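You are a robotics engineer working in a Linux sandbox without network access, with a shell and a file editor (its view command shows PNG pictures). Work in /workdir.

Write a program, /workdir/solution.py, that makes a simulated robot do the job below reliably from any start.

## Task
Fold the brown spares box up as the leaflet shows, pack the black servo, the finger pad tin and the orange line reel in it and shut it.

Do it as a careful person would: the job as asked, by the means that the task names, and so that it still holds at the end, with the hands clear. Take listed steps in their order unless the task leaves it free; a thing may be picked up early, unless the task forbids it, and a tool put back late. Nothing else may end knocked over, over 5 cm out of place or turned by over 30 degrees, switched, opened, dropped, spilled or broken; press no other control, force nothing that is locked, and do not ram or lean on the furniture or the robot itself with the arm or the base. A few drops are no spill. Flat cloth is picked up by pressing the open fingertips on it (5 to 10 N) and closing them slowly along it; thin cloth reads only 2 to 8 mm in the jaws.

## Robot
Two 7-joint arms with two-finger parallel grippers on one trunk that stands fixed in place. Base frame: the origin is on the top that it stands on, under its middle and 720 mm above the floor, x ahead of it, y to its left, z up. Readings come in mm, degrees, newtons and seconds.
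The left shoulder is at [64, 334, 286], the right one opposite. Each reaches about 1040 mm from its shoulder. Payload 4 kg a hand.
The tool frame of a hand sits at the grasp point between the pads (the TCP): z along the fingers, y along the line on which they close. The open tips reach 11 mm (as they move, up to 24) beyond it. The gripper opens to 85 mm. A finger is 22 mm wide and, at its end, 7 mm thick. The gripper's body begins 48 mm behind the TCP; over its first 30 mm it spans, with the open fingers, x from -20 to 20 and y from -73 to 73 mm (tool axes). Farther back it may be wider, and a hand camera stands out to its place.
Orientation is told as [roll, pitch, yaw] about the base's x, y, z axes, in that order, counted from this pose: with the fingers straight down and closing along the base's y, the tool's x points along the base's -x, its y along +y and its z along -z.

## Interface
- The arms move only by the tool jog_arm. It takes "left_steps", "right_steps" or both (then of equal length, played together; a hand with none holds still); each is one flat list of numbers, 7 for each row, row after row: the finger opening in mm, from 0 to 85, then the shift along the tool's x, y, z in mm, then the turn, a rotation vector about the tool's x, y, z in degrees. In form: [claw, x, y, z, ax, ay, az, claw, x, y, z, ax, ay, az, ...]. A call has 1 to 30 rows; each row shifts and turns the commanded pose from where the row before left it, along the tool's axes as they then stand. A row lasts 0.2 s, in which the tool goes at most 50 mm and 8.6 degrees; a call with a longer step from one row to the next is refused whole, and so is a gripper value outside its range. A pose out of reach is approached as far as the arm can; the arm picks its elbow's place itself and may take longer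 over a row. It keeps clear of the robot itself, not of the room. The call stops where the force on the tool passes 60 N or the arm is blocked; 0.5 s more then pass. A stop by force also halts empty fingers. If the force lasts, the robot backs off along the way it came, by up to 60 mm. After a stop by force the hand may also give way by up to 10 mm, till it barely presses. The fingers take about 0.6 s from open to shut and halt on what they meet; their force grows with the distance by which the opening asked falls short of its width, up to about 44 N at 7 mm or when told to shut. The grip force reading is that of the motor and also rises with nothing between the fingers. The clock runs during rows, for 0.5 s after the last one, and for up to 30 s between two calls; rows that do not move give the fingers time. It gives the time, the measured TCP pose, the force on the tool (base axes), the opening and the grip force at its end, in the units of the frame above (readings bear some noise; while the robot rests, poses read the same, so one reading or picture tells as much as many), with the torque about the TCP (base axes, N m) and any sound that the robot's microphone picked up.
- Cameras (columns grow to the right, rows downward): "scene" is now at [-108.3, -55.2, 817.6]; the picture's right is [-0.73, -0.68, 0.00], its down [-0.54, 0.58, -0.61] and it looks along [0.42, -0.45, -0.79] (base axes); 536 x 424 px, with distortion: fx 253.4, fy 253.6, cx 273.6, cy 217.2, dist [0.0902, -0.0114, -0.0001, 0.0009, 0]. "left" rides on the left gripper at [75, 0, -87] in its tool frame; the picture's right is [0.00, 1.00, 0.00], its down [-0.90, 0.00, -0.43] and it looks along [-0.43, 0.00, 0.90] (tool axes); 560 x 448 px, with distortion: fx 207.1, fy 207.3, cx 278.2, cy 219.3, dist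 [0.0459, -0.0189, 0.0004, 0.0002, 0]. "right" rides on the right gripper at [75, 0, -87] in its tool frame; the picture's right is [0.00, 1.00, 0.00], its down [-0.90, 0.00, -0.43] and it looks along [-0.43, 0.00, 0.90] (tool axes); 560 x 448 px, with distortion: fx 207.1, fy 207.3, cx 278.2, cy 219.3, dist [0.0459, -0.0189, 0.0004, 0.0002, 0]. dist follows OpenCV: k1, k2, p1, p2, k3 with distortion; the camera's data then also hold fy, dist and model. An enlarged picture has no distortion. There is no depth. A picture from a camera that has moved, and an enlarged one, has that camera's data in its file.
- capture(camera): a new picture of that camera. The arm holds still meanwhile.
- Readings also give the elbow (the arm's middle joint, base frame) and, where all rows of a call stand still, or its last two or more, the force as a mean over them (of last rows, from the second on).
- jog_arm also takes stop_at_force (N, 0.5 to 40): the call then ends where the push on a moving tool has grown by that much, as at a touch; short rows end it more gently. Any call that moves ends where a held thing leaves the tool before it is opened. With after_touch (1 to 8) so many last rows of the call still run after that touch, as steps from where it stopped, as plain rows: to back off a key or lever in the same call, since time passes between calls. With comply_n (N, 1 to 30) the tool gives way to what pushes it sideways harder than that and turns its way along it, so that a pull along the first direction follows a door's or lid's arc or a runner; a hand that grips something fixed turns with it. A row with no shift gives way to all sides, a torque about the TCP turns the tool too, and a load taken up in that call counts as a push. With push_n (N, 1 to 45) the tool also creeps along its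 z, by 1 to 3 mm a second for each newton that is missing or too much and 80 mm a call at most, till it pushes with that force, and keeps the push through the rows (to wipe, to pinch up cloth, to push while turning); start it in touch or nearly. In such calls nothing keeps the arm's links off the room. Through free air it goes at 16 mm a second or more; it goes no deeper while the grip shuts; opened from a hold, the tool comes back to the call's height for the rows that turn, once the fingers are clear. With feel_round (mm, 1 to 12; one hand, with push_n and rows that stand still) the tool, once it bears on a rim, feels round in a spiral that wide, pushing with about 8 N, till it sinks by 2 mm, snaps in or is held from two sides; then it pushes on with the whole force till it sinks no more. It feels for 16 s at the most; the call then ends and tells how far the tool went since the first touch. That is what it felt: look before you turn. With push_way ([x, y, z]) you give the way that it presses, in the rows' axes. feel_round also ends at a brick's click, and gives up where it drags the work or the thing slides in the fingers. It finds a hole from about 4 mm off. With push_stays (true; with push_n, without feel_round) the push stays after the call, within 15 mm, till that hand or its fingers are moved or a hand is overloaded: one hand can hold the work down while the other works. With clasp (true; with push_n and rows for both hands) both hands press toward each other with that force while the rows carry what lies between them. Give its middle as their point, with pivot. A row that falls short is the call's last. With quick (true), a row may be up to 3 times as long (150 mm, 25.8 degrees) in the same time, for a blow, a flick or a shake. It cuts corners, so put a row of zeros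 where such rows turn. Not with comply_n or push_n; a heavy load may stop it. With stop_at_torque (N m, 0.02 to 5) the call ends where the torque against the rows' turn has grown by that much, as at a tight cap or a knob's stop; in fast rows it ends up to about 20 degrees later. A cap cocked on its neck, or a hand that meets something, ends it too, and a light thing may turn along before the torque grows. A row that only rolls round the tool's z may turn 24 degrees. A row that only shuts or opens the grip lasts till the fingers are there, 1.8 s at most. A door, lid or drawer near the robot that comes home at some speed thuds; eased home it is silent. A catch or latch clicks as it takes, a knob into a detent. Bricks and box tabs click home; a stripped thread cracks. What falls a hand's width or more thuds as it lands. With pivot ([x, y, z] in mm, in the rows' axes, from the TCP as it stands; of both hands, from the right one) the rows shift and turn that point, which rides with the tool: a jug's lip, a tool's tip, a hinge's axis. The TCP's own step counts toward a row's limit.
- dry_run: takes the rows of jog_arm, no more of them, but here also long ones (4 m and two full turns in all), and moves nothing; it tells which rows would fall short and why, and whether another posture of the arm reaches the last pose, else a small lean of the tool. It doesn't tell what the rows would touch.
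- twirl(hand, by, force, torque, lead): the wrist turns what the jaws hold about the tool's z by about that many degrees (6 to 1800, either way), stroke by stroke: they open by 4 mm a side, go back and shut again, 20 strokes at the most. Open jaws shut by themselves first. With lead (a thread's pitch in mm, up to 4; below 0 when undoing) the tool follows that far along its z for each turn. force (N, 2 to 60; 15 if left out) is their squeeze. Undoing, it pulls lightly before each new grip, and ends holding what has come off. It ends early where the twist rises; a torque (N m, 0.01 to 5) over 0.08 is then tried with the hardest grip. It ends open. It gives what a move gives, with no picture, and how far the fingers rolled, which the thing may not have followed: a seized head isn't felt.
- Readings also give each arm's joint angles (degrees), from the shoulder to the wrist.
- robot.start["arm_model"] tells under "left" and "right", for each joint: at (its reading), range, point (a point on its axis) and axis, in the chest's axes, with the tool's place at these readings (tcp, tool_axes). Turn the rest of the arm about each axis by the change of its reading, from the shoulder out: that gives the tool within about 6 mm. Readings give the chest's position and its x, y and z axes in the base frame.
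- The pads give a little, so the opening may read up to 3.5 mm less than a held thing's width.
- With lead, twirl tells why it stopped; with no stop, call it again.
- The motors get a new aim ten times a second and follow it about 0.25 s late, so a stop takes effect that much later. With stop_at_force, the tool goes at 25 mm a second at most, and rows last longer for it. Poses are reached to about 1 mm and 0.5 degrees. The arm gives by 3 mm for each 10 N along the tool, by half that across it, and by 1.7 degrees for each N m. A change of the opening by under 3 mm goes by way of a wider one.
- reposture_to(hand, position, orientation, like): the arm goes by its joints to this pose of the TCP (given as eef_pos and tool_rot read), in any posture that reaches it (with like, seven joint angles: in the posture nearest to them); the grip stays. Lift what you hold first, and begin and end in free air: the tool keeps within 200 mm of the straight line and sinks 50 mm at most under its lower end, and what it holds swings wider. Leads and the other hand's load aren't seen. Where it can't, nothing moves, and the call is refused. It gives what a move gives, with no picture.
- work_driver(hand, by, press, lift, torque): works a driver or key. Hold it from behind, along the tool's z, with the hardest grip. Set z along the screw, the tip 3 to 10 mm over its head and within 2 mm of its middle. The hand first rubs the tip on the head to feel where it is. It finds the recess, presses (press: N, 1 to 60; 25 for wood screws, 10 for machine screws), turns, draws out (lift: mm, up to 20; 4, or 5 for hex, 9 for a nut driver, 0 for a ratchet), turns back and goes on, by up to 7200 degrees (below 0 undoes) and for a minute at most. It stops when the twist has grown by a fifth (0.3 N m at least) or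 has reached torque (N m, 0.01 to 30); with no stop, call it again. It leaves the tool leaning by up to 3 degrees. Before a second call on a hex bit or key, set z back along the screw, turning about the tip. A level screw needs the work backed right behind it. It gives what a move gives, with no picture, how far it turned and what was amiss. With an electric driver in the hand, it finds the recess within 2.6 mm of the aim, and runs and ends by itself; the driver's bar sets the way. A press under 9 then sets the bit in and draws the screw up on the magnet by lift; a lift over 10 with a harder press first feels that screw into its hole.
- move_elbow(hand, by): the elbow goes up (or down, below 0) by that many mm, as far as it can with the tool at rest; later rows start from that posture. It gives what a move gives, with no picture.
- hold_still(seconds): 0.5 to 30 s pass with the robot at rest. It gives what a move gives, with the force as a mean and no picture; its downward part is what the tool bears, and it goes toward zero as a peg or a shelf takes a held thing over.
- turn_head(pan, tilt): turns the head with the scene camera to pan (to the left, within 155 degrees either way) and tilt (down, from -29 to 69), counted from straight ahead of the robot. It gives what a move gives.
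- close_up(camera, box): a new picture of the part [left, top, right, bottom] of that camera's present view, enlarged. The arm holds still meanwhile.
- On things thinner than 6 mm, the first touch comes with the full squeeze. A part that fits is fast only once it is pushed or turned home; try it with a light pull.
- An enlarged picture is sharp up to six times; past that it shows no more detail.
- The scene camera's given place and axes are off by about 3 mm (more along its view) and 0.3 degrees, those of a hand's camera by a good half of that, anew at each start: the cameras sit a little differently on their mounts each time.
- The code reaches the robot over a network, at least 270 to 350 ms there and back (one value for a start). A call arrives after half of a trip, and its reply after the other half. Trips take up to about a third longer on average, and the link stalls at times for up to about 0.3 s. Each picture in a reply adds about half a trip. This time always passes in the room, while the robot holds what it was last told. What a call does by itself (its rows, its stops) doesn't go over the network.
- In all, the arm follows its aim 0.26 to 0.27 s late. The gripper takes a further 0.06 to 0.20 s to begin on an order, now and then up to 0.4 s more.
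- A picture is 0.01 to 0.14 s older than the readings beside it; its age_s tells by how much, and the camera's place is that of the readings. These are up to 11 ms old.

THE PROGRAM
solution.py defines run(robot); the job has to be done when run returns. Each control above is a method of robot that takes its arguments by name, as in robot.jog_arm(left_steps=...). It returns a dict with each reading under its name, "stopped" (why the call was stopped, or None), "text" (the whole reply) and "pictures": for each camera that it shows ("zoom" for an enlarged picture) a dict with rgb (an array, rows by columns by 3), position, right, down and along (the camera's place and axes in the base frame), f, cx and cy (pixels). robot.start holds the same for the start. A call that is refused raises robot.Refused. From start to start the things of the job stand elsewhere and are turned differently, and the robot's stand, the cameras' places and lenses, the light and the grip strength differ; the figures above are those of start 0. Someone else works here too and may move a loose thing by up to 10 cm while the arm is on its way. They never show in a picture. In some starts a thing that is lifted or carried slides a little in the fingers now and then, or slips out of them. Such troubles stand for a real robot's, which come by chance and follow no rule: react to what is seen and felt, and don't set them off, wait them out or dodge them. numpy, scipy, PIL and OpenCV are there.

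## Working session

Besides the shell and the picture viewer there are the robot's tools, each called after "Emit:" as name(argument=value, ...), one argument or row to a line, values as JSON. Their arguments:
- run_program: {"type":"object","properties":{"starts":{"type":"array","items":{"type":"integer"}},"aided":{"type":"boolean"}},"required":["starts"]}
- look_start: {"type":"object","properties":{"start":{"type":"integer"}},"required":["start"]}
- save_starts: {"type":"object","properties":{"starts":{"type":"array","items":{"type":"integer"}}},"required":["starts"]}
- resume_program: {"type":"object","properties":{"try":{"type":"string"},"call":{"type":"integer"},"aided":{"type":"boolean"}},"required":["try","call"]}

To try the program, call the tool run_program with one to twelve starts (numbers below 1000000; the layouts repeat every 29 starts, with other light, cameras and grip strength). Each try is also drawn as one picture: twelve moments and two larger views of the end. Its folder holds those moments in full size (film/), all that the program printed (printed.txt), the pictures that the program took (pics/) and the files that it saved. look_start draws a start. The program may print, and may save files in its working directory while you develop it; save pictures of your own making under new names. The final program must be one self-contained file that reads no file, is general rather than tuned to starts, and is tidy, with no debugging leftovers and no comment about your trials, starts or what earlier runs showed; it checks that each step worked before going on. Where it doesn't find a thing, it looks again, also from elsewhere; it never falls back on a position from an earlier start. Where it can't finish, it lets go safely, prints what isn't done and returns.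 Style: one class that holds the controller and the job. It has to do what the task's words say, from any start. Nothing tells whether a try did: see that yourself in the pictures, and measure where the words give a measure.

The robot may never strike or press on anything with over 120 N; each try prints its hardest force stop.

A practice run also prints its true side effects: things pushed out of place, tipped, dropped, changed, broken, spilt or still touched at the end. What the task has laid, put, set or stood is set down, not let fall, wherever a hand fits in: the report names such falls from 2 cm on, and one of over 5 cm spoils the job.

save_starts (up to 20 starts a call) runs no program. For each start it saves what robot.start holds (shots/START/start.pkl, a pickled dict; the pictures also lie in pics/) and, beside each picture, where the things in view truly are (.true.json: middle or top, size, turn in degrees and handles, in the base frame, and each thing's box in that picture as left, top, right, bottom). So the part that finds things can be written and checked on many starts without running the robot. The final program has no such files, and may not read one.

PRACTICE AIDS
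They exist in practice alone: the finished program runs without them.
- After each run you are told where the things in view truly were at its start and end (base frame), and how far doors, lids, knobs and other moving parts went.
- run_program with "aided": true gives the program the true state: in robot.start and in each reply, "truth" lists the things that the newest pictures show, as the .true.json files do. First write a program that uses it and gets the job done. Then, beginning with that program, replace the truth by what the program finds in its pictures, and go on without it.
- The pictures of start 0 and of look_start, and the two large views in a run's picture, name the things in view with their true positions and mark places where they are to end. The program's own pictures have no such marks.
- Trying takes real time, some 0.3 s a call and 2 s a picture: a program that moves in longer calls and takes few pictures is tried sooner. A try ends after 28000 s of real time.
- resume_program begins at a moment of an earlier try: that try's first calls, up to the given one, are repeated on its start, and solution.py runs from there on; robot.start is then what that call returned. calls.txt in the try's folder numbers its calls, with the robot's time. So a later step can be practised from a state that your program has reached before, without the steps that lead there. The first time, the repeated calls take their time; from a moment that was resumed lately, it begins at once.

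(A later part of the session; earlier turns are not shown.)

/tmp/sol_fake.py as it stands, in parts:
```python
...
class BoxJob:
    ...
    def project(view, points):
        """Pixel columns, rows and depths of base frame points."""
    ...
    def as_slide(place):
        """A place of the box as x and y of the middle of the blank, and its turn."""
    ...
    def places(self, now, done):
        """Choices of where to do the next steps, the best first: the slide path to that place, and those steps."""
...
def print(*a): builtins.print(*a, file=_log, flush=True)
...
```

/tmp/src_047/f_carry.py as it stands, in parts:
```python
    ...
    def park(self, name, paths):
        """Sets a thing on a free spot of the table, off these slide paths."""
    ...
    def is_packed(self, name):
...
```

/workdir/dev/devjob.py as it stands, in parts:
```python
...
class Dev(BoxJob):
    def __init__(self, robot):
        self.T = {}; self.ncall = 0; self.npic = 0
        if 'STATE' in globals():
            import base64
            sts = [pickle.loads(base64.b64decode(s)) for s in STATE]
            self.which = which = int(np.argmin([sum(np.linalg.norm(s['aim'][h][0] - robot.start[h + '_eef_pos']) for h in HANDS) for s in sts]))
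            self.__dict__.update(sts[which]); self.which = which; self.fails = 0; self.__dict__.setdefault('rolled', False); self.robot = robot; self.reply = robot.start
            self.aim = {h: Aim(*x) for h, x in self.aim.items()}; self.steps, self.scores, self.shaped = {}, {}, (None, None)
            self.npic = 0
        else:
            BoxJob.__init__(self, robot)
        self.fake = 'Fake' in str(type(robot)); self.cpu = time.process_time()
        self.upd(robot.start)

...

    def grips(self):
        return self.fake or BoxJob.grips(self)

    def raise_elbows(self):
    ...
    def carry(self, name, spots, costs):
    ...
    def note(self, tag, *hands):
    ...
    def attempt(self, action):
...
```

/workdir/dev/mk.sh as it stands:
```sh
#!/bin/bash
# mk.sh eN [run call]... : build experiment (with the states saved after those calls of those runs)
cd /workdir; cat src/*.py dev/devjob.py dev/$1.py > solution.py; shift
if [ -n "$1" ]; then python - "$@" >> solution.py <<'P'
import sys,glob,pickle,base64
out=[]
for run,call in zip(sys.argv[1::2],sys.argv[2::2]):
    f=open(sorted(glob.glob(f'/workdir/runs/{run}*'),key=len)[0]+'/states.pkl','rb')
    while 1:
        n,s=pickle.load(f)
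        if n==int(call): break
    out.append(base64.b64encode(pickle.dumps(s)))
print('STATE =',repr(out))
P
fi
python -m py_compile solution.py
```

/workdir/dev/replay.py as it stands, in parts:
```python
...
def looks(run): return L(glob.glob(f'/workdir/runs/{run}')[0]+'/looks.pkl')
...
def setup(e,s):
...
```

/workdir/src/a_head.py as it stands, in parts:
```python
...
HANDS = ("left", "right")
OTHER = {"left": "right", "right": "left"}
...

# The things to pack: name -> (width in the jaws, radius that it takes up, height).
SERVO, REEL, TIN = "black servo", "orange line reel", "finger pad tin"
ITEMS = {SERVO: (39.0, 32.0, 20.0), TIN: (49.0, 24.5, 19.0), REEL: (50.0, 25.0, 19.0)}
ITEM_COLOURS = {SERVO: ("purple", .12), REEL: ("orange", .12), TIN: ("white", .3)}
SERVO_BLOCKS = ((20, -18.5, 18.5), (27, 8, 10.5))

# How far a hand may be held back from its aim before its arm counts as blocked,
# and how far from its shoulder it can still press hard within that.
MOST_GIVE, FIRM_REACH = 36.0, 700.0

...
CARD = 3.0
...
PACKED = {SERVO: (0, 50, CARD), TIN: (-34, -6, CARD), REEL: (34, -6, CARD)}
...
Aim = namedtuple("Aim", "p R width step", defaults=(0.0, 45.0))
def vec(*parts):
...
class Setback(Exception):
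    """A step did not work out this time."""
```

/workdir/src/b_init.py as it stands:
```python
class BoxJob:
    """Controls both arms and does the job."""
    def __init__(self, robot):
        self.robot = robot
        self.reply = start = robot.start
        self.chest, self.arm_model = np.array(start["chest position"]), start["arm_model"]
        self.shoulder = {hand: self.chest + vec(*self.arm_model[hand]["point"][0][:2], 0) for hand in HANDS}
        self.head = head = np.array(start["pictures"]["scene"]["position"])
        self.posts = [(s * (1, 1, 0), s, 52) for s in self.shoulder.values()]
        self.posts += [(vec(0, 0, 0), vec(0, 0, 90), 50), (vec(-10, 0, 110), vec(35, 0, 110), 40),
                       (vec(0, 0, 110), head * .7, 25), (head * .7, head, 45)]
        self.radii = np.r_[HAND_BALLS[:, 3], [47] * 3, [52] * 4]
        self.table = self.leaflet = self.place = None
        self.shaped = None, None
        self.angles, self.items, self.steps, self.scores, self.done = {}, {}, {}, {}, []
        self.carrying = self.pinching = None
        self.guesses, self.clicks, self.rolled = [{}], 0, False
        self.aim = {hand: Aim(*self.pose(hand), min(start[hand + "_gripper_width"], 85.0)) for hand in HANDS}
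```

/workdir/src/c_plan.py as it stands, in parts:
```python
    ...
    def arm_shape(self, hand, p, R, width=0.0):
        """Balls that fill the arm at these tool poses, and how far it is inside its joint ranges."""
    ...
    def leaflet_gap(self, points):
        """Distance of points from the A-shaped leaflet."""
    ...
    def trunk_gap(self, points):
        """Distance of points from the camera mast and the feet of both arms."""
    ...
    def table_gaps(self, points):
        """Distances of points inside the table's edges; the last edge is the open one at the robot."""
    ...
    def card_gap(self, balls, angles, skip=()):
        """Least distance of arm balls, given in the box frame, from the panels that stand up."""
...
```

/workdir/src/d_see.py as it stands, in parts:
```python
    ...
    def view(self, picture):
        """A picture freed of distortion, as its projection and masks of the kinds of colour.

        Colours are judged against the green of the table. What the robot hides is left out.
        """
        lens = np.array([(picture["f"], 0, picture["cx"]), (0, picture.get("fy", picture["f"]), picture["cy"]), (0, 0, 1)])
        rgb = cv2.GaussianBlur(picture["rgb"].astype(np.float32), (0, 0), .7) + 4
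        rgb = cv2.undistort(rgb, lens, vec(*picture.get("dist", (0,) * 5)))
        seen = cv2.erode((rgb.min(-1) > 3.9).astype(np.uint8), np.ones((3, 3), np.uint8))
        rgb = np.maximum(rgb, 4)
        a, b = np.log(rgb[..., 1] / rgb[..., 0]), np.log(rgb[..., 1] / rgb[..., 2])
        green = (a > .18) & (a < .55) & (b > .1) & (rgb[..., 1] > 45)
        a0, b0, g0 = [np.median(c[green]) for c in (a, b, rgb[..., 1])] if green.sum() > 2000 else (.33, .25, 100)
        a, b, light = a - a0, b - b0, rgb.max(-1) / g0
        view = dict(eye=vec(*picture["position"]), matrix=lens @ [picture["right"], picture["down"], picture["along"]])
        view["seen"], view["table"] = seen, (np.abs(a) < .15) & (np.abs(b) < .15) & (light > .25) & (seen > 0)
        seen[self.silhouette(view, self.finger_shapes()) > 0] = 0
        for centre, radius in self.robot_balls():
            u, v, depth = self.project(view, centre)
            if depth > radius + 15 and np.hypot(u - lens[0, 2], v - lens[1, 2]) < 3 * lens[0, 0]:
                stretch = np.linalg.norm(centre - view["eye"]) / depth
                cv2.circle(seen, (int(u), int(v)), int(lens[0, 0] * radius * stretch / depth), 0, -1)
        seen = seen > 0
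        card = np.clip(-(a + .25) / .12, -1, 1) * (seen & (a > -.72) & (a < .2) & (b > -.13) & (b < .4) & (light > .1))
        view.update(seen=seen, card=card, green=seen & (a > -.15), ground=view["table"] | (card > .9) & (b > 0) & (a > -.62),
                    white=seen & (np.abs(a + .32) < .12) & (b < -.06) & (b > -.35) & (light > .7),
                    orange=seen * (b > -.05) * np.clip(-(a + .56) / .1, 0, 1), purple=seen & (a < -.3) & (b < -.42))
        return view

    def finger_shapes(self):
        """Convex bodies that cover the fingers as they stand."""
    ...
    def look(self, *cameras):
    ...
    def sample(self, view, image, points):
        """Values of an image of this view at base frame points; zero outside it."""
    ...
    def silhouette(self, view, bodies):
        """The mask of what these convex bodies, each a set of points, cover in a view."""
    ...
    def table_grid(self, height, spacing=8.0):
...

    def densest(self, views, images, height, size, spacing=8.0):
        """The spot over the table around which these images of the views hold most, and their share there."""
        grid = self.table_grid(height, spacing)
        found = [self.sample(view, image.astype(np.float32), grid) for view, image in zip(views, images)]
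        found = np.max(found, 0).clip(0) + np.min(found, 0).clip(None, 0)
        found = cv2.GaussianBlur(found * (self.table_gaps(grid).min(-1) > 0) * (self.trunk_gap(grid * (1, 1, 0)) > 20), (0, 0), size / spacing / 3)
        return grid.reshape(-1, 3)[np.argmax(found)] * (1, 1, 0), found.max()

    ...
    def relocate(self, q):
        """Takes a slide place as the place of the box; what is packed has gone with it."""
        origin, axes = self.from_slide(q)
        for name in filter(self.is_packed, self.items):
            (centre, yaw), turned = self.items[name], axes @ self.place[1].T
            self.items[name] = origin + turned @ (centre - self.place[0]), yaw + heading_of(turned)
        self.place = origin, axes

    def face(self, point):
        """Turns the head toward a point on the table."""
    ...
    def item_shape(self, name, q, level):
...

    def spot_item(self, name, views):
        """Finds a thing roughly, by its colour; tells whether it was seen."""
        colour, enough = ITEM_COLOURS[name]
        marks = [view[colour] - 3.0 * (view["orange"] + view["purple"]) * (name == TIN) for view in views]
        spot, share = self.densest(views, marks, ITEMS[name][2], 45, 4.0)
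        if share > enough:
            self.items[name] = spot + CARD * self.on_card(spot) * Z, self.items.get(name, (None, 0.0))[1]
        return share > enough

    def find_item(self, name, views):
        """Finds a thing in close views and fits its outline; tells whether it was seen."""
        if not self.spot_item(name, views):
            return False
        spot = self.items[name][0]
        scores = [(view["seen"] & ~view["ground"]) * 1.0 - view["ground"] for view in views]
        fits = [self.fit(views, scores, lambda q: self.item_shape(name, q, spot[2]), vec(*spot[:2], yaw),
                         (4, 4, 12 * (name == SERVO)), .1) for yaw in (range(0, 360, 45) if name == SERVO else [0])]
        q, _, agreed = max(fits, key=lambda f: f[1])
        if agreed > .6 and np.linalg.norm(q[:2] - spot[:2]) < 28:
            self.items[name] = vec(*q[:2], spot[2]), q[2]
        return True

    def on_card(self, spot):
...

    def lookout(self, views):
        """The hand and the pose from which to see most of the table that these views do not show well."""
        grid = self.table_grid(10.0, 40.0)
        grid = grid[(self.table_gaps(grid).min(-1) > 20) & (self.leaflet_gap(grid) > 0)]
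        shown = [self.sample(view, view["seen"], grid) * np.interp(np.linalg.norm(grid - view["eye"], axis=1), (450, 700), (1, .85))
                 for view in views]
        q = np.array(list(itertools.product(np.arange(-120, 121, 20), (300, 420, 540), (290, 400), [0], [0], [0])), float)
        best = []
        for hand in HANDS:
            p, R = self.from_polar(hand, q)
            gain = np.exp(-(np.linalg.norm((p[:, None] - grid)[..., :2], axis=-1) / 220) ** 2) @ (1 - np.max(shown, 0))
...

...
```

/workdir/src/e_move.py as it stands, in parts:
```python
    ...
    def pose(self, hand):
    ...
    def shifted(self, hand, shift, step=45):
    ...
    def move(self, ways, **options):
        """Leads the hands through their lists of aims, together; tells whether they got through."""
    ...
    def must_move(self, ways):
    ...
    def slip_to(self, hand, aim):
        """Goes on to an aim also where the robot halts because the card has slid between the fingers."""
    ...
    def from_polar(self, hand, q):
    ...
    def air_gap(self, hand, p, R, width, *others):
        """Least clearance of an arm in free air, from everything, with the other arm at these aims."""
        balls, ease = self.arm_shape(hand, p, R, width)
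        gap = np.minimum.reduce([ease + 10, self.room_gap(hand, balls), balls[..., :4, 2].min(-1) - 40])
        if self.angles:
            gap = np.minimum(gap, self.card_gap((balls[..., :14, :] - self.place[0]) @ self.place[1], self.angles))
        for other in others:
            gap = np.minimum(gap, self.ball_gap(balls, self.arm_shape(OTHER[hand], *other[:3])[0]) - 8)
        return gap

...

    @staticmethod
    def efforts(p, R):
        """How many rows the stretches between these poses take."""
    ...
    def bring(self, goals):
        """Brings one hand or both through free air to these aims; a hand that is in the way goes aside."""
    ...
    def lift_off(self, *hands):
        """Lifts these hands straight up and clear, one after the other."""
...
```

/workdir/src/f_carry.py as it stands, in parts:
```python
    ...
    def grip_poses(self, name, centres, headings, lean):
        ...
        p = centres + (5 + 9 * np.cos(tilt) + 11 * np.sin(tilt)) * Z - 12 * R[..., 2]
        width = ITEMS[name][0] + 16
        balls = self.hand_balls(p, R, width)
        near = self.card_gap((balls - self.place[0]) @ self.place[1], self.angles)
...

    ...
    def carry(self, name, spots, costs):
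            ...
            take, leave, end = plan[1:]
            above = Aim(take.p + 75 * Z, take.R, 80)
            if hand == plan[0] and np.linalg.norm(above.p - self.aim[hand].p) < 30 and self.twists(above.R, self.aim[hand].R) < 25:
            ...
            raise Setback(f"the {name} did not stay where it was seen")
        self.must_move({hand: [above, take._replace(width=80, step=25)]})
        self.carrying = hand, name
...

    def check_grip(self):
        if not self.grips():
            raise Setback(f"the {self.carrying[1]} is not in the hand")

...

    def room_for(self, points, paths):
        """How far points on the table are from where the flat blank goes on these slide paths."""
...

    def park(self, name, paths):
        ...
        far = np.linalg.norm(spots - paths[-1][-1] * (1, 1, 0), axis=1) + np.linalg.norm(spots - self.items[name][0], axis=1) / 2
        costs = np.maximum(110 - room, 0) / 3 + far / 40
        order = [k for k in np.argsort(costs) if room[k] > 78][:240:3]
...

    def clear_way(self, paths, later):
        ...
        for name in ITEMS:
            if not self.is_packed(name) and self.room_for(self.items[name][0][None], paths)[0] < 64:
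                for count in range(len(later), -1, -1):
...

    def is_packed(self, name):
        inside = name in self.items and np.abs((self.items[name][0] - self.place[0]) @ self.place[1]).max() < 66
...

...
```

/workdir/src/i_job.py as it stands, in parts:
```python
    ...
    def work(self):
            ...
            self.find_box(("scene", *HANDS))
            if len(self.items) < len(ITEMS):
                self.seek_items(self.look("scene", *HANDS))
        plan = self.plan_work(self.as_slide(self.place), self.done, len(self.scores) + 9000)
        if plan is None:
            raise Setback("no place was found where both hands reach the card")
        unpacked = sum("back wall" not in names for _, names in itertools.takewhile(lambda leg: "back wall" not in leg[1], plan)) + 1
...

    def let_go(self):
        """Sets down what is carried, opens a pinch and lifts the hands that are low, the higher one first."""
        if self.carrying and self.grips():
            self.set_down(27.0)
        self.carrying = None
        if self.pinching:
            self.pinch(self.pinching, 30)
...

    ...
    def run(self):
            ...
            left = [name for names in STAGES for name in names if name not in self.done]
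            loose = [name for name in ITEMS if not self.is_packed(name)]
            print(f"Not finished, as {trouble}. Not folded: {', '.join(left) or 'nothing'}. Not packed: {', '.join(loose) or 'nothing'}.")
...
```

View /tmp/a.png

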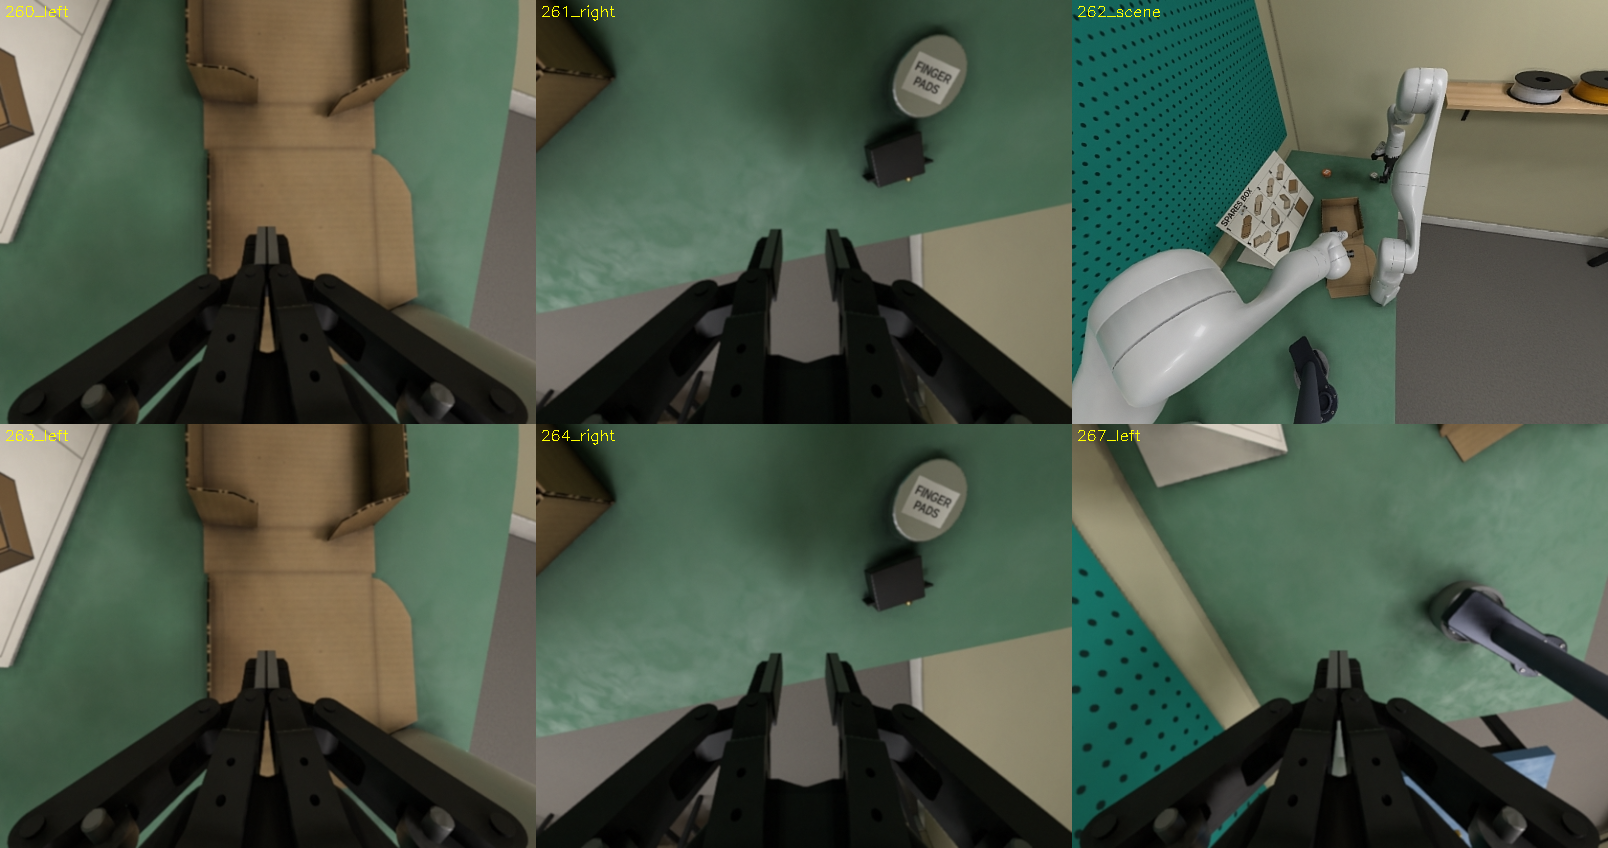

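```bash
cd /workdir; python - <<'P'
s=open('src/a_head.py').read()
s=s.replace('''ITEM_COLOURS = {SERVO: ("purple", .12), REEL: ("orange", .12), TIN: ("white", .3)}
''','''SERVO_BLOCKS = ((20, -18.5, 18.5), (27, 8, 10.5))

# The colour of each thing's top and of its underside, with the least share of it on a spot.
ITEM_COLOURS = {SERVO: (("purple", .12), ("black", .45)), REEL: (("orange", .12),), TIN: (("white", .3), ("grey", .5))}
''',1)
s=s.replace('''("grey", .5))}
SERVO_BLOCKS = ((20, -18.5, 18.5), (27, 8, 10.5))
''','''("grey", .5))}
''')
s=s.replace('''# The things to pack: name -> (width in the jaws, radius that it takes up, height).''','''# The things to pack: name -> (opening of the jaws round it, radius that it takes up, height).''')
s=s.replace('ITEMS = {SERVO: (39.0, 32.0, 20.0), TIN: (49.0, 24.5, 19.0), REEL: (50.0, 25.0, 19.0)}','ITEMS = {SERVO: (61.0, 32.0, 20.0), TIN: (70.0, 24.5, 19.0), REEL: (70.0, 25.0, 19.0)}')
open('src/a_head.py','w').write(s)

s=open('src/b_init.py').read()
s=s.replace('''        self.carrying = self.pinching = None
''','''        self.carrying = self.pinching = None
        self.packed, self.fallen = set(), set()
''')
open('src/b_init.py','w').write(s)

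s=open('src/d_see.py').read()
s=s.replace('''purple=seen & (a < -.3) & (b < -.42))
''','''purple=seen & (a < -.3) & (b < -.42))
        odd = seen & ~view["ground"] & (a < -.17) & (view["orange"] == 0)
        view.update(black=(odd & (light < .5)) * 1.0 - view["ground"], grey=(odd & (light > .6)) * 1.0 - view["ground"])
''')
a=s.index('    def spot_item'); b=s.index('    def find_item')
s=s[:a]+'''    def spot_item(self, name, views):
        """Finds a thing roughly, by its colour; one that has fallen may lie upside down. Tells whether it was seen."""
        for colour, enough in ITEM_COLOURS[name][:1 + (name in self.fallen)]:
            marks = [view[colour] - 3.0 * (view["orange"] + view["purple"]) * (name == TIN) for view in views]
            spot, share = self.densest(views, marks, ITEMS[name][2], 45, 4.0)
            if share > enough:
                self.items[name] = spot + CARD * self.on_card(spot) * Z, self.items.get(name, (None, 0.0))[1]
                return True
        return False

'''+s[b:]
s=s.replace('''        scores = [(view["seen"] & ~view["ground"]) * 1.0 - view["ground"] for view in views]
''','''        others = [body for other, (centre, yaw) in self.items.items() if other != name
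                  for body in self.item_shape(other, vec(*centre[:2], yaw), centre[2])] + [spot[None]]
        scores = [(view["seen"] > view["ground"] + self.silhouette(view, others)) * 1.0 - view["ground"] for view in views]
''')
s=s.replace('''        for name in filter(self.is_packed, self.items):
''','''        for name in self.packed:
''')
a=s.index('    def lookout')
s=s[:a]+'''    def lookout(self, views, visited):
        """The hand and a new pose from which to see most of the table that these views do not show well."""
        grid = self.table_grid(10.0, 40.0)
        grid = grid[(self.table_gaps(grid).min(-1) > 20) & (self.leaflet_gap(grid) > 0) & (self.trunk_gap(grid) > 20)]
        shown = [self.sample(view, view["seen"], grid) * np.interp(np.linalg.norm(grid - view["eye"], axis=1), (450, 700), (1, .85))
                 for view in views]
        q = np.array(list(itertools.product(np.arange(-120, 121, 20), (300, 420, 540), (290, 400), [0], [0], [0])), float)
        best = []
        for hand in HANDS:
            p, R = self.from_polar(hand, q)
            gain = np.exp(-(np.linalg.norm((p[:, None] - grid)[..., :2], axis=-1) / 220) ** 2) @ (1 - np.max(shown, 0))
            gain *= self.air_gap(hand, p, R, self.aim[hand].width, self.aim[OTHER[hand]]) > 15
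            for place in visited:
                gain *= np.clip(np.linalg.norm((p - place)[:, :2], axis=1) / 250, 0, 1) ** 2
            best.append((gain.max(), hand, Aim(p[np.argmax(gain)], R[np.argmax(gain)], self.aim[hand].width)))
        return max(best, key=lambda entry: entry[0])[1:]

    def seek_items(self, views):
        """Looks for the things whose places are not known, from ever other places."""
        visited = []
        while True:
            missing = [name for name in ITEMS if name not in self.items and not self.spot_item(name, views)]
            if not missing:
                return
            if len(visited) > 6:
                raise Setback(f"the {missing[0]} was not seen")
            hand, aim = self.lookout(views, visited)
            visited.append(aim.p)
            self.bring({hand: aim})
            self.face(aim.p * (1, 1, 0))
            views = views + self.look(hand, "scene")
'''
open('src/d_see.py','w').write(s)
P
cat > /tmp/t1.py <<'P'
import sys; sys.path.insert(0,'/workdir/dev')
from replay import *
ls=looks('047_start22')
for e in ls[-3:]:
    j=setup(e,22); j.fallen=set(ITEMS)
    print(e[0],e[1],len(j.views))
    for name in (SERVO,TIN):
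        for colour,en in ITEM_COLOURS[name]:
            marks=[v[colour]-3.0*(v['orange']+v['purple'])*(name==TIN) for v in j.views]
            print('  ',name,colour,*j.densest(j.views,marks,ITEMS[name][2],45,4.0), e[5][name]['centre'])
    print(j.find_item(SERVO,j.views[-1:]), j.items.get(SERVO))
# false positives over all looks of some runs
import glob
for run in ('047_start21','047_start22','047_start15','047_start3'):
    worst={}
    for e in looks(run)[::3]:
        j=setup(e,int(run.split('start')[1]))
        for name,colour in ((SERVO,'black'),(TIN,'grey')):
            marks=[v[colour]-3.0*(v['orange']+v['purple'])*(name==TIN) for v in j.views]
            spot,sh=j.densest(j.views,marks,19,45,4.0)
            near=name in e[5] and np.linalg.norm(spot[:2]-e[5][name]['centre'][:2])<30
            worst.setdefault((colour,near),[]).append((round(sh,2),e[0]))
    for k,v in sorted(worst.items()): print(run,k,sorted(v)[::-1][:5])
P
cat dev/off.py; python /tmp/t1.py
```

```text
import sys,pickle,json,time,types
sys.path.insert(0,'/workdir/dev')
import glob
src=''.join(open(f).read() for f in sorted(glob.glob('/workdir/src/*.py')))
exec(src)
from maps import truth
np.set_printoptions(precision=1,suppress=True,linewidth=200)
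def job(s):
    j=BoxJob(types.SimpleNamespace(start=pickle.load(open(f'/workdir/shots/{s}/start.pkl','rb'))))
    j.T=T=truth(s); j.V={c:j.view(p) for c,p in j.robot.start["pictures"].items()}; j.find_table(list(j.V.values()))
    t=T['leaflet']; j.leaflet=(vec(*t['centre'][:2],0),turn(Z,t['yaw']))
    t=T['brown spares box']; j.place=(vec(*t['centre'][:2],0),turn(Z,t['yaw']))
    return j
211 box 3
   black servo purple [ -500. -1150.     0.] 0.0 [460.0, -700.0, 10.0]
   black servo black [-72.  74.   0.] 0.12177523 [460.0, -700.0, 10.0]
   finger pad tin white [ 356. -358.    0.] 0.13485666 [586.0, -729.0, 10.0]
   finger pad tin grey [-72.  58.   0.] 0.03597857 [586.0, -729.0, 10.0]
False (array([ 461., -702.,    0.]), np.float64(31.5))
214 item 1
   black servo purple [ 460. -706.    0.] 0.39960086 [460.0, -700.0, 10.0]
   black servo black [ 488. -498.    0.] 0.29954723 [460.0, -700.0, 10.0]
   finger pad tin white [ 588. -730.    0.] 0.45572218 [586.0, -729.0, 10.0]
   finger pad tin grey [ 588. -730.    0.] 0.5251906 [586.0, -729.0, 10.0]
True (array([ 460.5, -702. ,    0. ]), np.float64(30.0))
222 box 3
   black servo purple [ -500. -1150.     0.] 0.0 [532.0, -752.0, 10.0]
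   black servo black [ 536. -746.    0.] 0.3057877 [532.0, -752.0, 10.0]
   finger pad tin white [ 592. -726.    0.] 0.67159694 [588.0, -730.0, 10.0]
   finger pad tin grey [ 592. -726.    0.] 0.48829648 [588.0, -730.0, 10.0]
False None
047_start21 ('black', np.False_) [(np.float32(0.74), 350), (np.float32(0.11), 334), (np.float32(0.02), 237), (np.float32(0.0), 305), (np.float32(0.0), 286)]
047_start21 ('grey', np.False_) [(np.float32(0.48), 174), (np.float32(0.34), 122), (np.float32(0.11), 350), (np.float32(0.06), 54), (np.float32(0.0), 334)]
047_start21 ('grey', np.True_) [(np.float32(0.47), 26)]
047_start22 ('black', np.False_) [(np.float32(0.67), 122), (np.float32(0.19), 51), (np.float32(0.01), 150), (np.float32(0.0), 207), (np.float32(0.0), 187)]
047_start22 ('black', np.True_) [(np.float32(0.33), 222)]
047_start22 ('grey', np.False_) [(np.float32(0.07), 122), (np.float32(0.0), 207), (np.float32(0.0), 187), (np.float32(0.0), 170), (np.float32(0.0), 105)]
047_start22 ('grey', np.True_) [(np.float32(0.54), 85), (np.float32(0.53), 32), (np.float32(0.52), 150), (np.float32(0.49), 222), (np.float32(0.33), 6)]
047_start15 ('black', np.False_) [(np.float32(0.76), 159), (np.float32(0.55), 145), (np.float32(0.3), 242), (np.float32(0.0), 109), (np.float32(0.0), 88)]
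047_start15 ('black', np.True_) [(np.float32(0.26), 221), (np.float32(0.2), 130), (np.float32(0.18), 19)]
047_start15 ('grey', np.False_) [(np.float32(0.35), 145), (np.float32(0.0), 159), (np.float32(0.0), 109), (np.float32(0.0), 88), (np.float32(0.0), 71)]
047_start15 ('grey', np.True_) [(np.float32(0.57), 221), (np.float32(0.56), 242), (np.float32(0.5), 19), (np.float32(0.49), 45), (np.float32(0.34), 130)]
047_start3 ('black', np.False_) [(np.float32(0.08), 80), (np.float32(0.02), 141), (np.float32(0.0), 210), (np.float32(0.0), 187), (np.float32(0.0), 159)]
047_start3 ('black', np.True_) [(np.float32(0.04), 60)]
047_start3 ('grey', np.False_) [(np.float32(0.0), 187), (np.float32(0.0), 141), (np.float32(0.0), 123), (np.float32(0.0), 104), (np.float32(0.0), 80)]
047_start3 ('grey', np.True_) [(np.float32(0.51), 159), (np.float32(0.51), 6), (np.float32(0.48), 210)]
```

```bash
cd /workdir; cat > /tmp/t1.py <<'P'
import sys; sys.path.insert(0,'/workdir/dev')
from replay import *
rows=[]
for run,n in (('047_start22',222),('047_start22',122),('047_start15',159),('047_start21',350)):
    e=[e for e in looks(run) if e[0]==n][0]; j=setup(e,int(run.split('start')[1]))
    k=int(np.argmax([(v['black']>0).sum() for v in j.views])) if n!=222 else 2
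    p,v=j.pics[k],j.views[k]
    lens=np.array([(p['f'],0,p['cx']),(0,p.get('fy',p['f']),p['cy']),(0,0,1)])
    im=cv2.undistort(p['rgb'],lens,vec(*p.get('dist',(0,)*5)))[...,::-1].copy()
    if n==222:
        u,w,_=j.project(v,vec(532,-752,20)); print(im[int(w)-3:int(w)+4,int(u)-3:int(u)+4].mean((0,1)), np.median(im[v['table']],0))
    m=(im*.5+np.stack([100*~v['seen'],60*v['ground'],127*(v['black']>0)],-1)).clip(0,255).astype(np.uint8)
    rows.append(np.vstack([cv2.resize(x,(420,336)) for x in (im,m)]))
cv2.imwrite('/tmp/a.png',np.hstack(rows))
P
python /tmp/t1.py
```

```text
[34.1 35.1 36. ] [77. 96. 70.]
```

View /tmp/a.png

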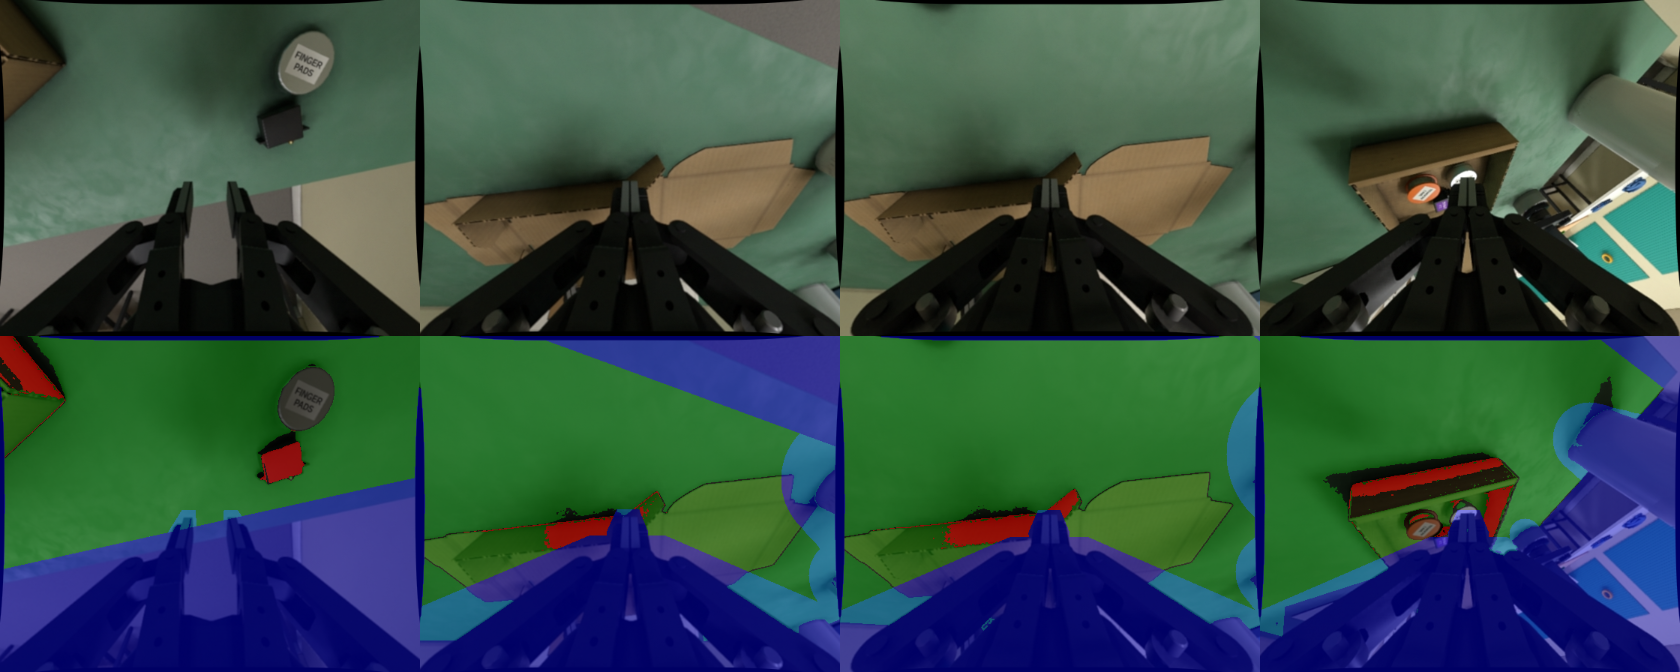

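```bash
cd /workdir; python - <<'P'
s=open('src/d_see.py').read()
a=s.index('        odd = seen'); b=s.index('        return view\n')
s=s[:a]+'''        neutral = seen & (np.abs(a + .29) < .15) & (b > -.45)
        view.update(black=neutral & (b < -.14) & (light < .55), grey=neutral & (b < -.02) & (light > .6))
'''+s[b:]
open('src/d_see.py','w').write(s)
P
cat > /tmp/t1.py <<'P'
import sys; sys.path.insert(0,'/workdir/dev')
from replay import *
for run in ('047_start21','047_start22','047_start15','047_start3'):
    worst={}
    ls=looks(run)
    for e in ls[::2]+ls[-1:]:
        j=setup(e,int(run.split('start')[1]))
        for name,colour in ((SERVO,'black'),(TIN,'grey')):
            marks=[v[colour]-3.0*(v['orange']+v['purple'])*(name==TIN) for v in j.views]
            spot,sh=j.densest(j.views,marks,19,45,4.0)
            near=bool(name in e[5] and np.linalg.norm(spot[:2]-e[5][name]['centre'][:2])<30)
            worst.setdefault((colour,near),[]).append((round(float(sh),2),e[0]))
    for k,v in sorted(worst.items()): print(run,k,sorted(v)[::-1][:6])
P
python /tmp/t1.py
```

```text
047_start21 ('black', False) [(0.0, 363), (0.0, 326), (0.0, 305), (0.0, 290), (0.0, 262), (0.0, 247)]
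047_start21 ('black', True) [(0.18, 22), (0.12, 337), (0.08, 69), (0.06, 274), (0.03, 350), (0.02, 37)]
047_start21 ('grey', False) [(0.72, 122), (0.51, 133), (0.36, 146), (0.34, 181), (0.25, 350), (0.2, 54)]
047_start21 ('grey', True) [(0.73, 37), (0.72, 290), (0.71, 337), (0.02, 274)]
047_start22 ('black', False) [(0.15, 184), (0.0, 207), (0.0, 193), (0.0, 170), (0.0, 154), (0.0, 122)]
047_start22 ('black', True) [(0.53, 222), (0.49, 109), (0.17, 85), (0.1, 51), (0.06, 133), (0.04, 6)]
047_start22 ('grey', False) [(0.34, 184), (0.2, 122), (0.14, 51), (0.07, 109), (0.03, 207), (0.01, 170)]
047_start22 ('grey', True) [(0.83, 222), (0.78, 133), (0.78, 36), (0.77, 85), (0.75, 214), (0.66, 6)]
047_start15 ('black', False) [(0.46, 225), (0.44, 242), (0.36, 130), (0.0, 159), (0.0, 148), (0.0, 141)]
047_start15 ('black', True) [(0.21, 54), (0.16, 170), (0.14, 246), (0.07, 6), (0.04, 17)]
047_start15 ('grey', False) [(0.66, 141), (0.38, 61), (0.15, 43), (0.11, 116), (0.05, 148), (0.02, 103)]
047_start15 ('grey', True) [(0.79, 242), (0.78, 225), (0.77, 170), (0.75, 246), (0.75, 54), (0.55, 130)]
047_start3 ('black', False) [(0.02, 67), (0.0, 217), (0.0, 210), (0.0, 192), (0.0, 181), (0.0, 159)]
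047_start3 ('black', True) [(0.17, 80), (0.04, 109)]
047_start3 ('grey', False) [(0.76, 80), (0.2, 134), (0.15, 67), (0.09, 147), (0.09, 20), (0.04, 97)]
047_start3 ('grey', True) [(0.76, 159), (0.75, 6), (0.66, 217), (0.65, 210), (0.55, 109)]
```

```bash
cd /workdir; python - <<'P'
s=open('src/a_head.py').read()
s=s.replace('("black", .45)','("black", .35)')
open('src/a_head.py','w').write(s)
s=open('src/b_init.py').read()
s=s.replace('self.packed, self.fallen = set(), set()','self.packed, self.fallen = set(), {}')
open('src/b_init.py','w').write(s)

s=open('src/d_see.py').read()
a=s.index('    def densest'); b=s.index('    @staticmethod\n    def placed')
s=s[:a]+'''    def densest(self, views, images, height, size, spacing=8.0, near=(0 * Z, np.inf)):
        """The spot over the table, within a circle, around which these images of the views hold most, and their share there."""
        grid = self.table_grid(height, spacing)
        found = [self.sample(view, image.astype(np.float32), grid) for view, image in zip(views, images)]
        found = np.max(found, 0).clip(0) + np.min(found, 0).clip(None, 0)
        found *= (self.table_gaps(grid).min(-1) > 0) & (self.trunk_gap(grid * (1, 1, 0)) > 20)
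        found = cv2.GaussianBlur(found, (0, 0), size / spacing / 3) * (np.linalg.norm((grid - near[0])[..., :2], axis=-1) < near[1])
        return grid.reshape(-1, 3)[np.argmax(found)] * (1, 1, 0), found.max()

'''+s[b:]
a=s.index('    def spot_item'); b=s.index('    def find_item')
s=s[:a]+'''    def spot_item(self, name, views):
        """Finds a thing roughly, by its colour; one that has fallen may lie upside down. Tells whether it was seen."""
        near = (self.place[0], 110) if name in self.packed else (self.place[0], np.inf)
        for colour, enough in ITEM_COLOURS[name][:1 + (name in self.fallen)]:
            marks = [view[colour] - 3.0 * (view["orange"] + view["purple"]) * (name == TIN) for view in views]
            spot, share = self.densest(views, marks, ITEMS[name][2], 45, 4.0, near)
            if share > enough:
                self.items[name] = spot + CARD * self.on_card(spot) * Z, self.items.get(name, (None, 0.0))[1]
                return True
            near = near if name in self.packed else (self.fallen.get(name), 260)
        return False

'''+s[b:]
s=s.replace('''        for name in self.packed:
            (centre''','''        for name in filter(self.is_inside, self.items):
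            (centre''')
s=s.replace("what is packed has gone with it","what lies in it has gone with it")
open('src/d_see.py','w').write(s)

s=open('src/f_carry.py').read()
s=s.replace("width = ITEMS[name][0] + 16\n","width = ITEMS[name][0]\n")
s=s.replace("above = Aim(take.p + 75 * Z, take.R, 80)","above = Aim(take.p + 75 * Z, take.R, ITEMS[name][0])")
a=s.index('        self.must_move({hand: [above, take._replace(width=80'); b=s.index('    def room_for')
s=s[:a]+'''        self.must_move({hand: [above, take._replace(width=above.width, step=25)]})
        self.carrying = hand, name, take
        del self.items[name]
        self.must_move({hand: [take]})
        self.check_grip()
        self.must_move({hand: [self.shifted(hand, 75 * Z, 25)]})
        self.set_down(leave)
        self.items[name], views = end, self.look(hand)
        if not self.find_item(name, views):
            del self.items[name]
            raise Setback(f"the {name} was not seen where it was set down")
        self.review(views)
        return True

    def check_grip(self):
        """Makes sure that what is carried is still in the hand; else notes where it was lost."""
        hand, name, _ = self.carrying
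        if self.reply[hand + "_gripper_width"] < 8 or "held thing" in str(self.reply["stopped"]):
            self.carrying, self.fallen[name] = None, self.pose(hand)[0]
            raise Setback(f"the {name} is not in the hand")

    def set_down(self, aim):
        """Brings what is carried over this aim, lowers it till it is felt to stand, and lets go."""
        hand, name, _ = self.carrying
        self.check_grip()
        self.bring({hand: aim._replace(p=aim.p + 75 * Z)})
        self.check_grip()
        self.move({hand: [aim._replace(p=aim.p + 22 * Z, step=25)]})
        self.check_grip()
        self.move({hand: [self.shifted(hand, -30 * Z, 2.5)]}, stop_at_force=4)
        self.note("set down", hand)
        self.carrying = None
        if name in self.fallen:
            self.fallen[name] = aim.p
        self.slip_to(hand, self.aim[hand]._replace(width=ITEMS[name][0]))
        self.lift_off(hand)

'''+s[b:]
s=s.replace("costs = np.maximum(110 - room, 0) / 3 + far / 40","costs = np.maximum(110 - room, 0) / 3 + np.maximum(130 - self.table_gaps(spots)[:, 3], 0) / 6 + far / 40")
s=s.replace("if not self.is_packed(name) and self.room_for","if not self.is_inside(name) and self.room_for")
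a=s.index('    def is_packed')
s=s[:a]+'''    def is_inside(self, name):
        return "front wall" in self.done and np.abs((self.items[name][0] - self.place[0]) @ self.place[1]).max() < 80

    def spot_for(self, name):
        return self.place[0] + self.place[1] @ PACKED[name]

    def review(self, views):
        """Looks whether the packed things still lie on their spots."""
        for name in list(self.packed):
            if self.spot_item(name, views) and np.linalg.norm(self.items[name][0] - self.spot_for(name)) > 22:
                self.packed.remove(name)

    def pack(self):
        """Sets the things in the box. One that no hand can bring there at once is first set down nearer;
        one that has fallen in is taken up again and set down, unless no hand fits round it."""
        for _ in range(9):
            name = next((name for name in ITEMS if name not in self.packed), None)
            if name is None:
                return
            carried = self.carry(name, self.spot_for(name)[None], np.zeros(1))
            if self.is_inside(name):
                self.packed.add(name)
            elif not carried:
                self.park(name, [self.as_slide(self.place)[None]])
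        raise Setback("the things did not stay in the box")
'''
open('src/f_carry.py','w').write(s)

s=open('src/e_move.py').read()
s=s.replace('''        if self.angles:
            gap = np.minimum(gap, self.card_gap(''','''        if self.carrying and self.carrying[0] == hand:
            gap = np.minimum(gap, np.maximum(self.table_gaps(p)[..., 3] / 2 - 25, -11))
        if self.angles:
            gap = np.minimum(gap, self.card_gap(''')
s=s.replace('''with the other arm at these aims."""
        balls, ease = self.arm_shape(hand, p, R, width)
        gap = np.minimum.reduce([ease + 10''','''with the other arm at these aims.

        What is carried also keeps away from the table's open edge.
        """
        balls, ease = self.arm_shape(hand, p, R, width)
        gap = np.minimum.reduce([ease + 10''')
open('src/e_move.py','w').write(s)

s=open('src/i_job.py').read()
s=s.replace('''            if len(self.items) < len(ITEMS):
                self.seek_items(self.look("scene", *HANDS))
''','''            if len(self.items) < len(ITEMS):
                views = self.look(*HANDS)
                self.review(views)
                self.seek_items(views + self.look("scene"))
''')
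s=s.replace('''        """Sets down what is carried, opens a pinch and lifts the hands that are low, the higher one first."""
        if self.carrying and self.grips():
            self.set_down(27.0)
        self.carrying = None
''','''        """Puts back what is carried, opens a pinch and lifts the hands that are low, the higher one first."""
        for _ in range(2):
            if self.carrying:
                self.attempt(lambda: self.set_down(self.carrying[2]))
''')
s=s.replace("if not self.is_packed(name)]","if name not in self.packed]")
open('src/i_job.py','w').write(s)
s=open('dev/devjob.py').read()
s=s.replace('''    def grips(self):
        return self.fake or BoxJob.grips(self)
''','''    def check_grip(self):
        if not self.fake: BoxJob.check_grip(self)
''')
s=s.replace("self.__dict__.setdefault('rolled', False);","self.__dict__.setdefault('rolled', False); self.__dict__.setdefault('packed', set()); self.__dict__.setdefault('fallen', {});")
open('dev/devjob.py','w').write(s)
P
grep -n "is_packed\|grips()\|carrying" src/*.py; cat src/g_place.py
```

```text
src/b_init.py:18:        self.carrying = self.pinching = None
src/e_move.py:112:        if self.carrying and self.carrying[0] == hand:
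src/f_carry.py:2:    # ------------------------------------------------------------------ carrying the things
src/f_carry.py:68:        self.carrying = hand, name, take
src/f_carry.py:83:        hand, name, _ = self.carrying
src/f_carry.py:85:            self.carrying, self.fallen[name] = None, self.pose(hand)[0]
src/f_carry.py:90:        hand, name, _ = self.carrying
src/f_carry.py:98:        self.carrying = None
src/f_carry.py:132:                        if self.carrying or name not in self.items or not count:
src/i_job.py:63:            if self.carrying:
src/i_job.py:64:                self.attempt(lambda: self.set_down(self.carrying[2]))

    # ------------------------------------------------------------------ choosing where to work

    def step_for(self, name, done):
        """The ways to do a step, with all the card standing that may stand by then."""
        key = name, bool(done)
        if key not in self.steps:
            stage = next(k for k, names in enumerate(STAGES) if name in names)
            angles = self.angles_after([other for names in STAGES[:stage + 1] for other in names if other != name and done])
            build = {"front wall": self.front_step, "back wall": self.back_step, "lid": self.lid_step}
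            self.steps[key] = build[name](angles) if name in build else (self.ear_step if "ear" in name else self.flap_step)(name, angles)
        return self.steps[key]

    @staticmethod
    def angles_after(done):
        """The angles at which the panels stand after these steps."""
        angles = {}
        for name in done:
            angles.update(FOLDED[name])
        return angles

    @staticmethod
    def next_steps(done):
        """The steps of which any may come next."""
        return next(([name for name in names if name not in done] for names in STAGES if set(names) - set(done)), [])

    def score_at(self, name, q, done):
        """How well a step can be done at a slide place; below zero it cannot."""
        key = (name, bool(done), *q.round(1))
        if key not in self.scores:
            rim = self.rim(self.angles_after(done + [name] * (name != "lid")), 60)
            free = self.blank_gap(q, rim[rim[:, 2] > 5]) > 8
            self.scores[key] = self.rate_step(self.step_for(name, done), self.from_slide(q), 0.0)[0] if free else -99.0
        return self.scores[key]

    def steps_at(self, q, done, enough):
        """The steps that can be done in a row at a slide place, and the least of their scores."""
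        names, least = [], 35.0
        while True:
            name = next((n for n in self.next_steps(done + names) if self.score_at(n, q, done + names) >= enough), None)
            if name is None:
                return names, least
            least = min(least, self.score_at(name, q, done + names))
            names.append(name)

    def candidates(self, now, done):
        """Slide places near both arms where the blank is clear of the room, the nearer ones likelier first.

        While all is flat the blank can only be shifted, not turned.
        """
        rng = np.random.default_rng(4)
        q = rng.uniform((40, -620, -180), (620, 480, 180), (40000 if done else 4000, 3))
        q[:, 2] = q[:, 2] if done else now[2]
        q = q[np.maximum(*(np.linalg.norm(q[:, :2] - s[:2], axis=1) for s in self.shoulder.values())) < 880]
        luck, rim = rng.uniform(.4, 1, len(q)), self.rim(self.angles_after(done), 60)
        for part in (rim[::13], rim[::4], rim):
            free = self.blank_gap(q, part) > 20
            q, luck = q[free], luck[free]
        return q[np.argsort(self.travel(now, q) * luck)]

    @staticmethod
    def travel(a, b):
        """How far the blank's ends go between two slide places."""
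        return np.hypot(np.linalg.norm((b - a)[..., :2], axis=-1), 3 * wrap((b - a)[..., 2]))

    def places(self, now, done):
        """Choices of where to do the next steps, the best first: the slide path to that place, and those steps."""
        found, rng, rim = [], np.random.default_rng(5), self.rim(self.angles_after(done), 60)

        def consider(q):
            for enough in (8.0, 1.0):
                names, least = self.steps_at(q, done, enough)
                if names:
                    travel = self.travel(now, q)
                    worth = 12 * len(names) + min(least, 20) - 40 * (least < 8) + min(self.blank_gap(q, rim), 40) / 5
                    found.append((worth - travel / 30 - 10 * (travel > 0), q, names))
                    found.sort(key=lambda entry: -entry[0])
                    return

        begun = len(self.scores)
        for q in [now, *self.candidates(now, done)]:
            consider(q)
            if found and len(self.scores) - begun > (450 if found[0][0] > 10 else 1200):
                break
        for _ in range(40 if found else 0):
            q = found[rng.integers(min(3, len(found)))][1] + rng.normal(size=3) * (18, 18, 6 * bool(done))
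            if self.blank_gap(q, rim) > 20:
                consider(q)
        offered = []
        for _, q, names in found[:8] + found[8::6]:
            if len(offered) < 3 and all(self.travel(q, other) > 250 for other in offered):
                path, lack = self.slide_path(now, q, done)
                if lack < 8:
                    offered.append(q)
                    yield path, names

    def plan_work(self, now, done, effort):
        """The slide paths and the steps at the end of each, for all that is left to do; None if there is no way."""
        if not self.next_steps(done):
            return []
        for path, names in self.places(now, done):
            rest = self.plan_work(path[-1], done + names, effort)
            if rest is not None:
                return [(path, names)] + rest
            if len(self.scores) > effort:
                break
        return None
```

```bash
cd /workdir; python - <<'P'
s=open('src/e_move.py').read()
s=s.replace("np.maximum(self.table_gaps(p)[..., 3] / 2 - 25, -11)","np.maximum(self.table_gaps(p)[..., 3] / 8 + 10, 9)")
open('src/e_move.py','w').write(s)
s=open('src/f_carry.py').read()
s=s.replace('''        self.set_down(leave)
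''','''        self.carry_to(leave)
        self.set_down(leave.p[2])
''')
a=s.index('    def set_down'); b=s.index('        self.move({hand: [self.shifted(hand, -30')
s=s[:a]+'''    def carry_to(self, aim):
        self.check_grip()
        self.bring({self.carrying[0]: aim._replace(p=aim.p + 75 * Z)})

    def set_down(self, height):
        """Lowers what is carried till it is felt to stand, with the TCP about at that height, and lets go."""
        hand, name, _ = self.carrying
        self.check_grip()
        self.move({hand: [self.shifted(hand, (height + 22 - self.aim[hand].p[2]) * Z, 25)]})
        self.check_grip()
'''+s[b:]
s=s.replace("self.fallen[name] = aim.p","self.fallen[name] = self.aim[hand].p")
open('src/f_carry.py','w').write(s)
s=open('src/i_job.py').read()
s=s.replace('''        for _ in range(2):
            if self.carrying:
                self.attempt(lambda: self.set_down(self.carrying[2]))
''','''        if self.carrying:
            self.attempt(lambda: self.carry_to(self.carrying[2]))
        if self.carrying:
            self.attempt(lambda: self.set_down(self.carrying[2].p[2]))
''')
open('src/i_job.py','w').write(s)
P
bash dev/mk.sh e21; cp solution.py /tmp/sol_fake.py; rm -f /tmp/fake*/plan.pkl; (SOL=/tmp/sol_fake.py python dev/fake.py "[15,3]" > /tmp/f1.txt 2>&1 &  SOL=/tmp/sol_fake.py python dev/fake.py "[22,0]" > /tmp/f2.txt 2>&1; wait); cat /tmp/f1.txt /tmp/f2.txt | cut -c1-200; for s in 15 3 22 0; do grep -h "PLAN\|setback\|STEP FW\|END\|Error" /tmp/fake$s/log.txt | cut -c1-200; done
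```

```text
== 15 end 496.80000000000024 ['lid'] setbacks 0
== 3 end 622.6000000000005 ['lid'] setbacks 0
== 22 end 483.60000000000025 ['lid'] setbacks 0
== 0 end 523.4000000000002 ['lid'] setbacks 0
1 PLAN [370, -344, 78]RS,LS,RFE,LFE,RBE,LBE [360, -271, 73]FW,RLW,LLW,LF,BW,lid cpu 30
84 248 STEP FW 12 right at [  15. -222.] -90 [0, -1] hold [15. 85.] -180 [0, 12]
END 496.80000000000024 cpu 36 ['lid'] 
1 PLAN [195, 171, -5]RS,LS,RFE,RBE [332, -132, 50]LFE,LBE,FW,RLW,LLW,LF,BW [328, -141, 18]lid cpu 36
106 307 STEP FW 22 right at [   0. -222.] 90 [0, -1] hold [15. 85.] -180 [0, 12]
END 622.6000000000005 cpu 48 ['lid'] 
1 PLAN [225, -330, 64]RS,LS,RFE,LFE,RBE [215, -192, 9]LBE,FW,LF [246, -306, 11]RLW,LLW,BW,lid cpu 38
66 205 STEP FW 18 right at [   7. -222.] -90 [18, -1] hold [-3. 66.] 0 [-8, 2]
END 483.60000000000025 cpu 45 ['lid'] 
1 PLAN [261, -373, 76]RS,LS,RFE,LFE,RBE [217, -142, 33]LBE,FW [264, -334, 20]RLW,LLW,LF,BW,lid cpu 34
78 233 STEP FW 26 right at [   5. -222.] -90 [12, -1] hold [13. 83.] -180 [-5, 7]
END 523.4000000000002 cpu 43 ['lid'] 
```

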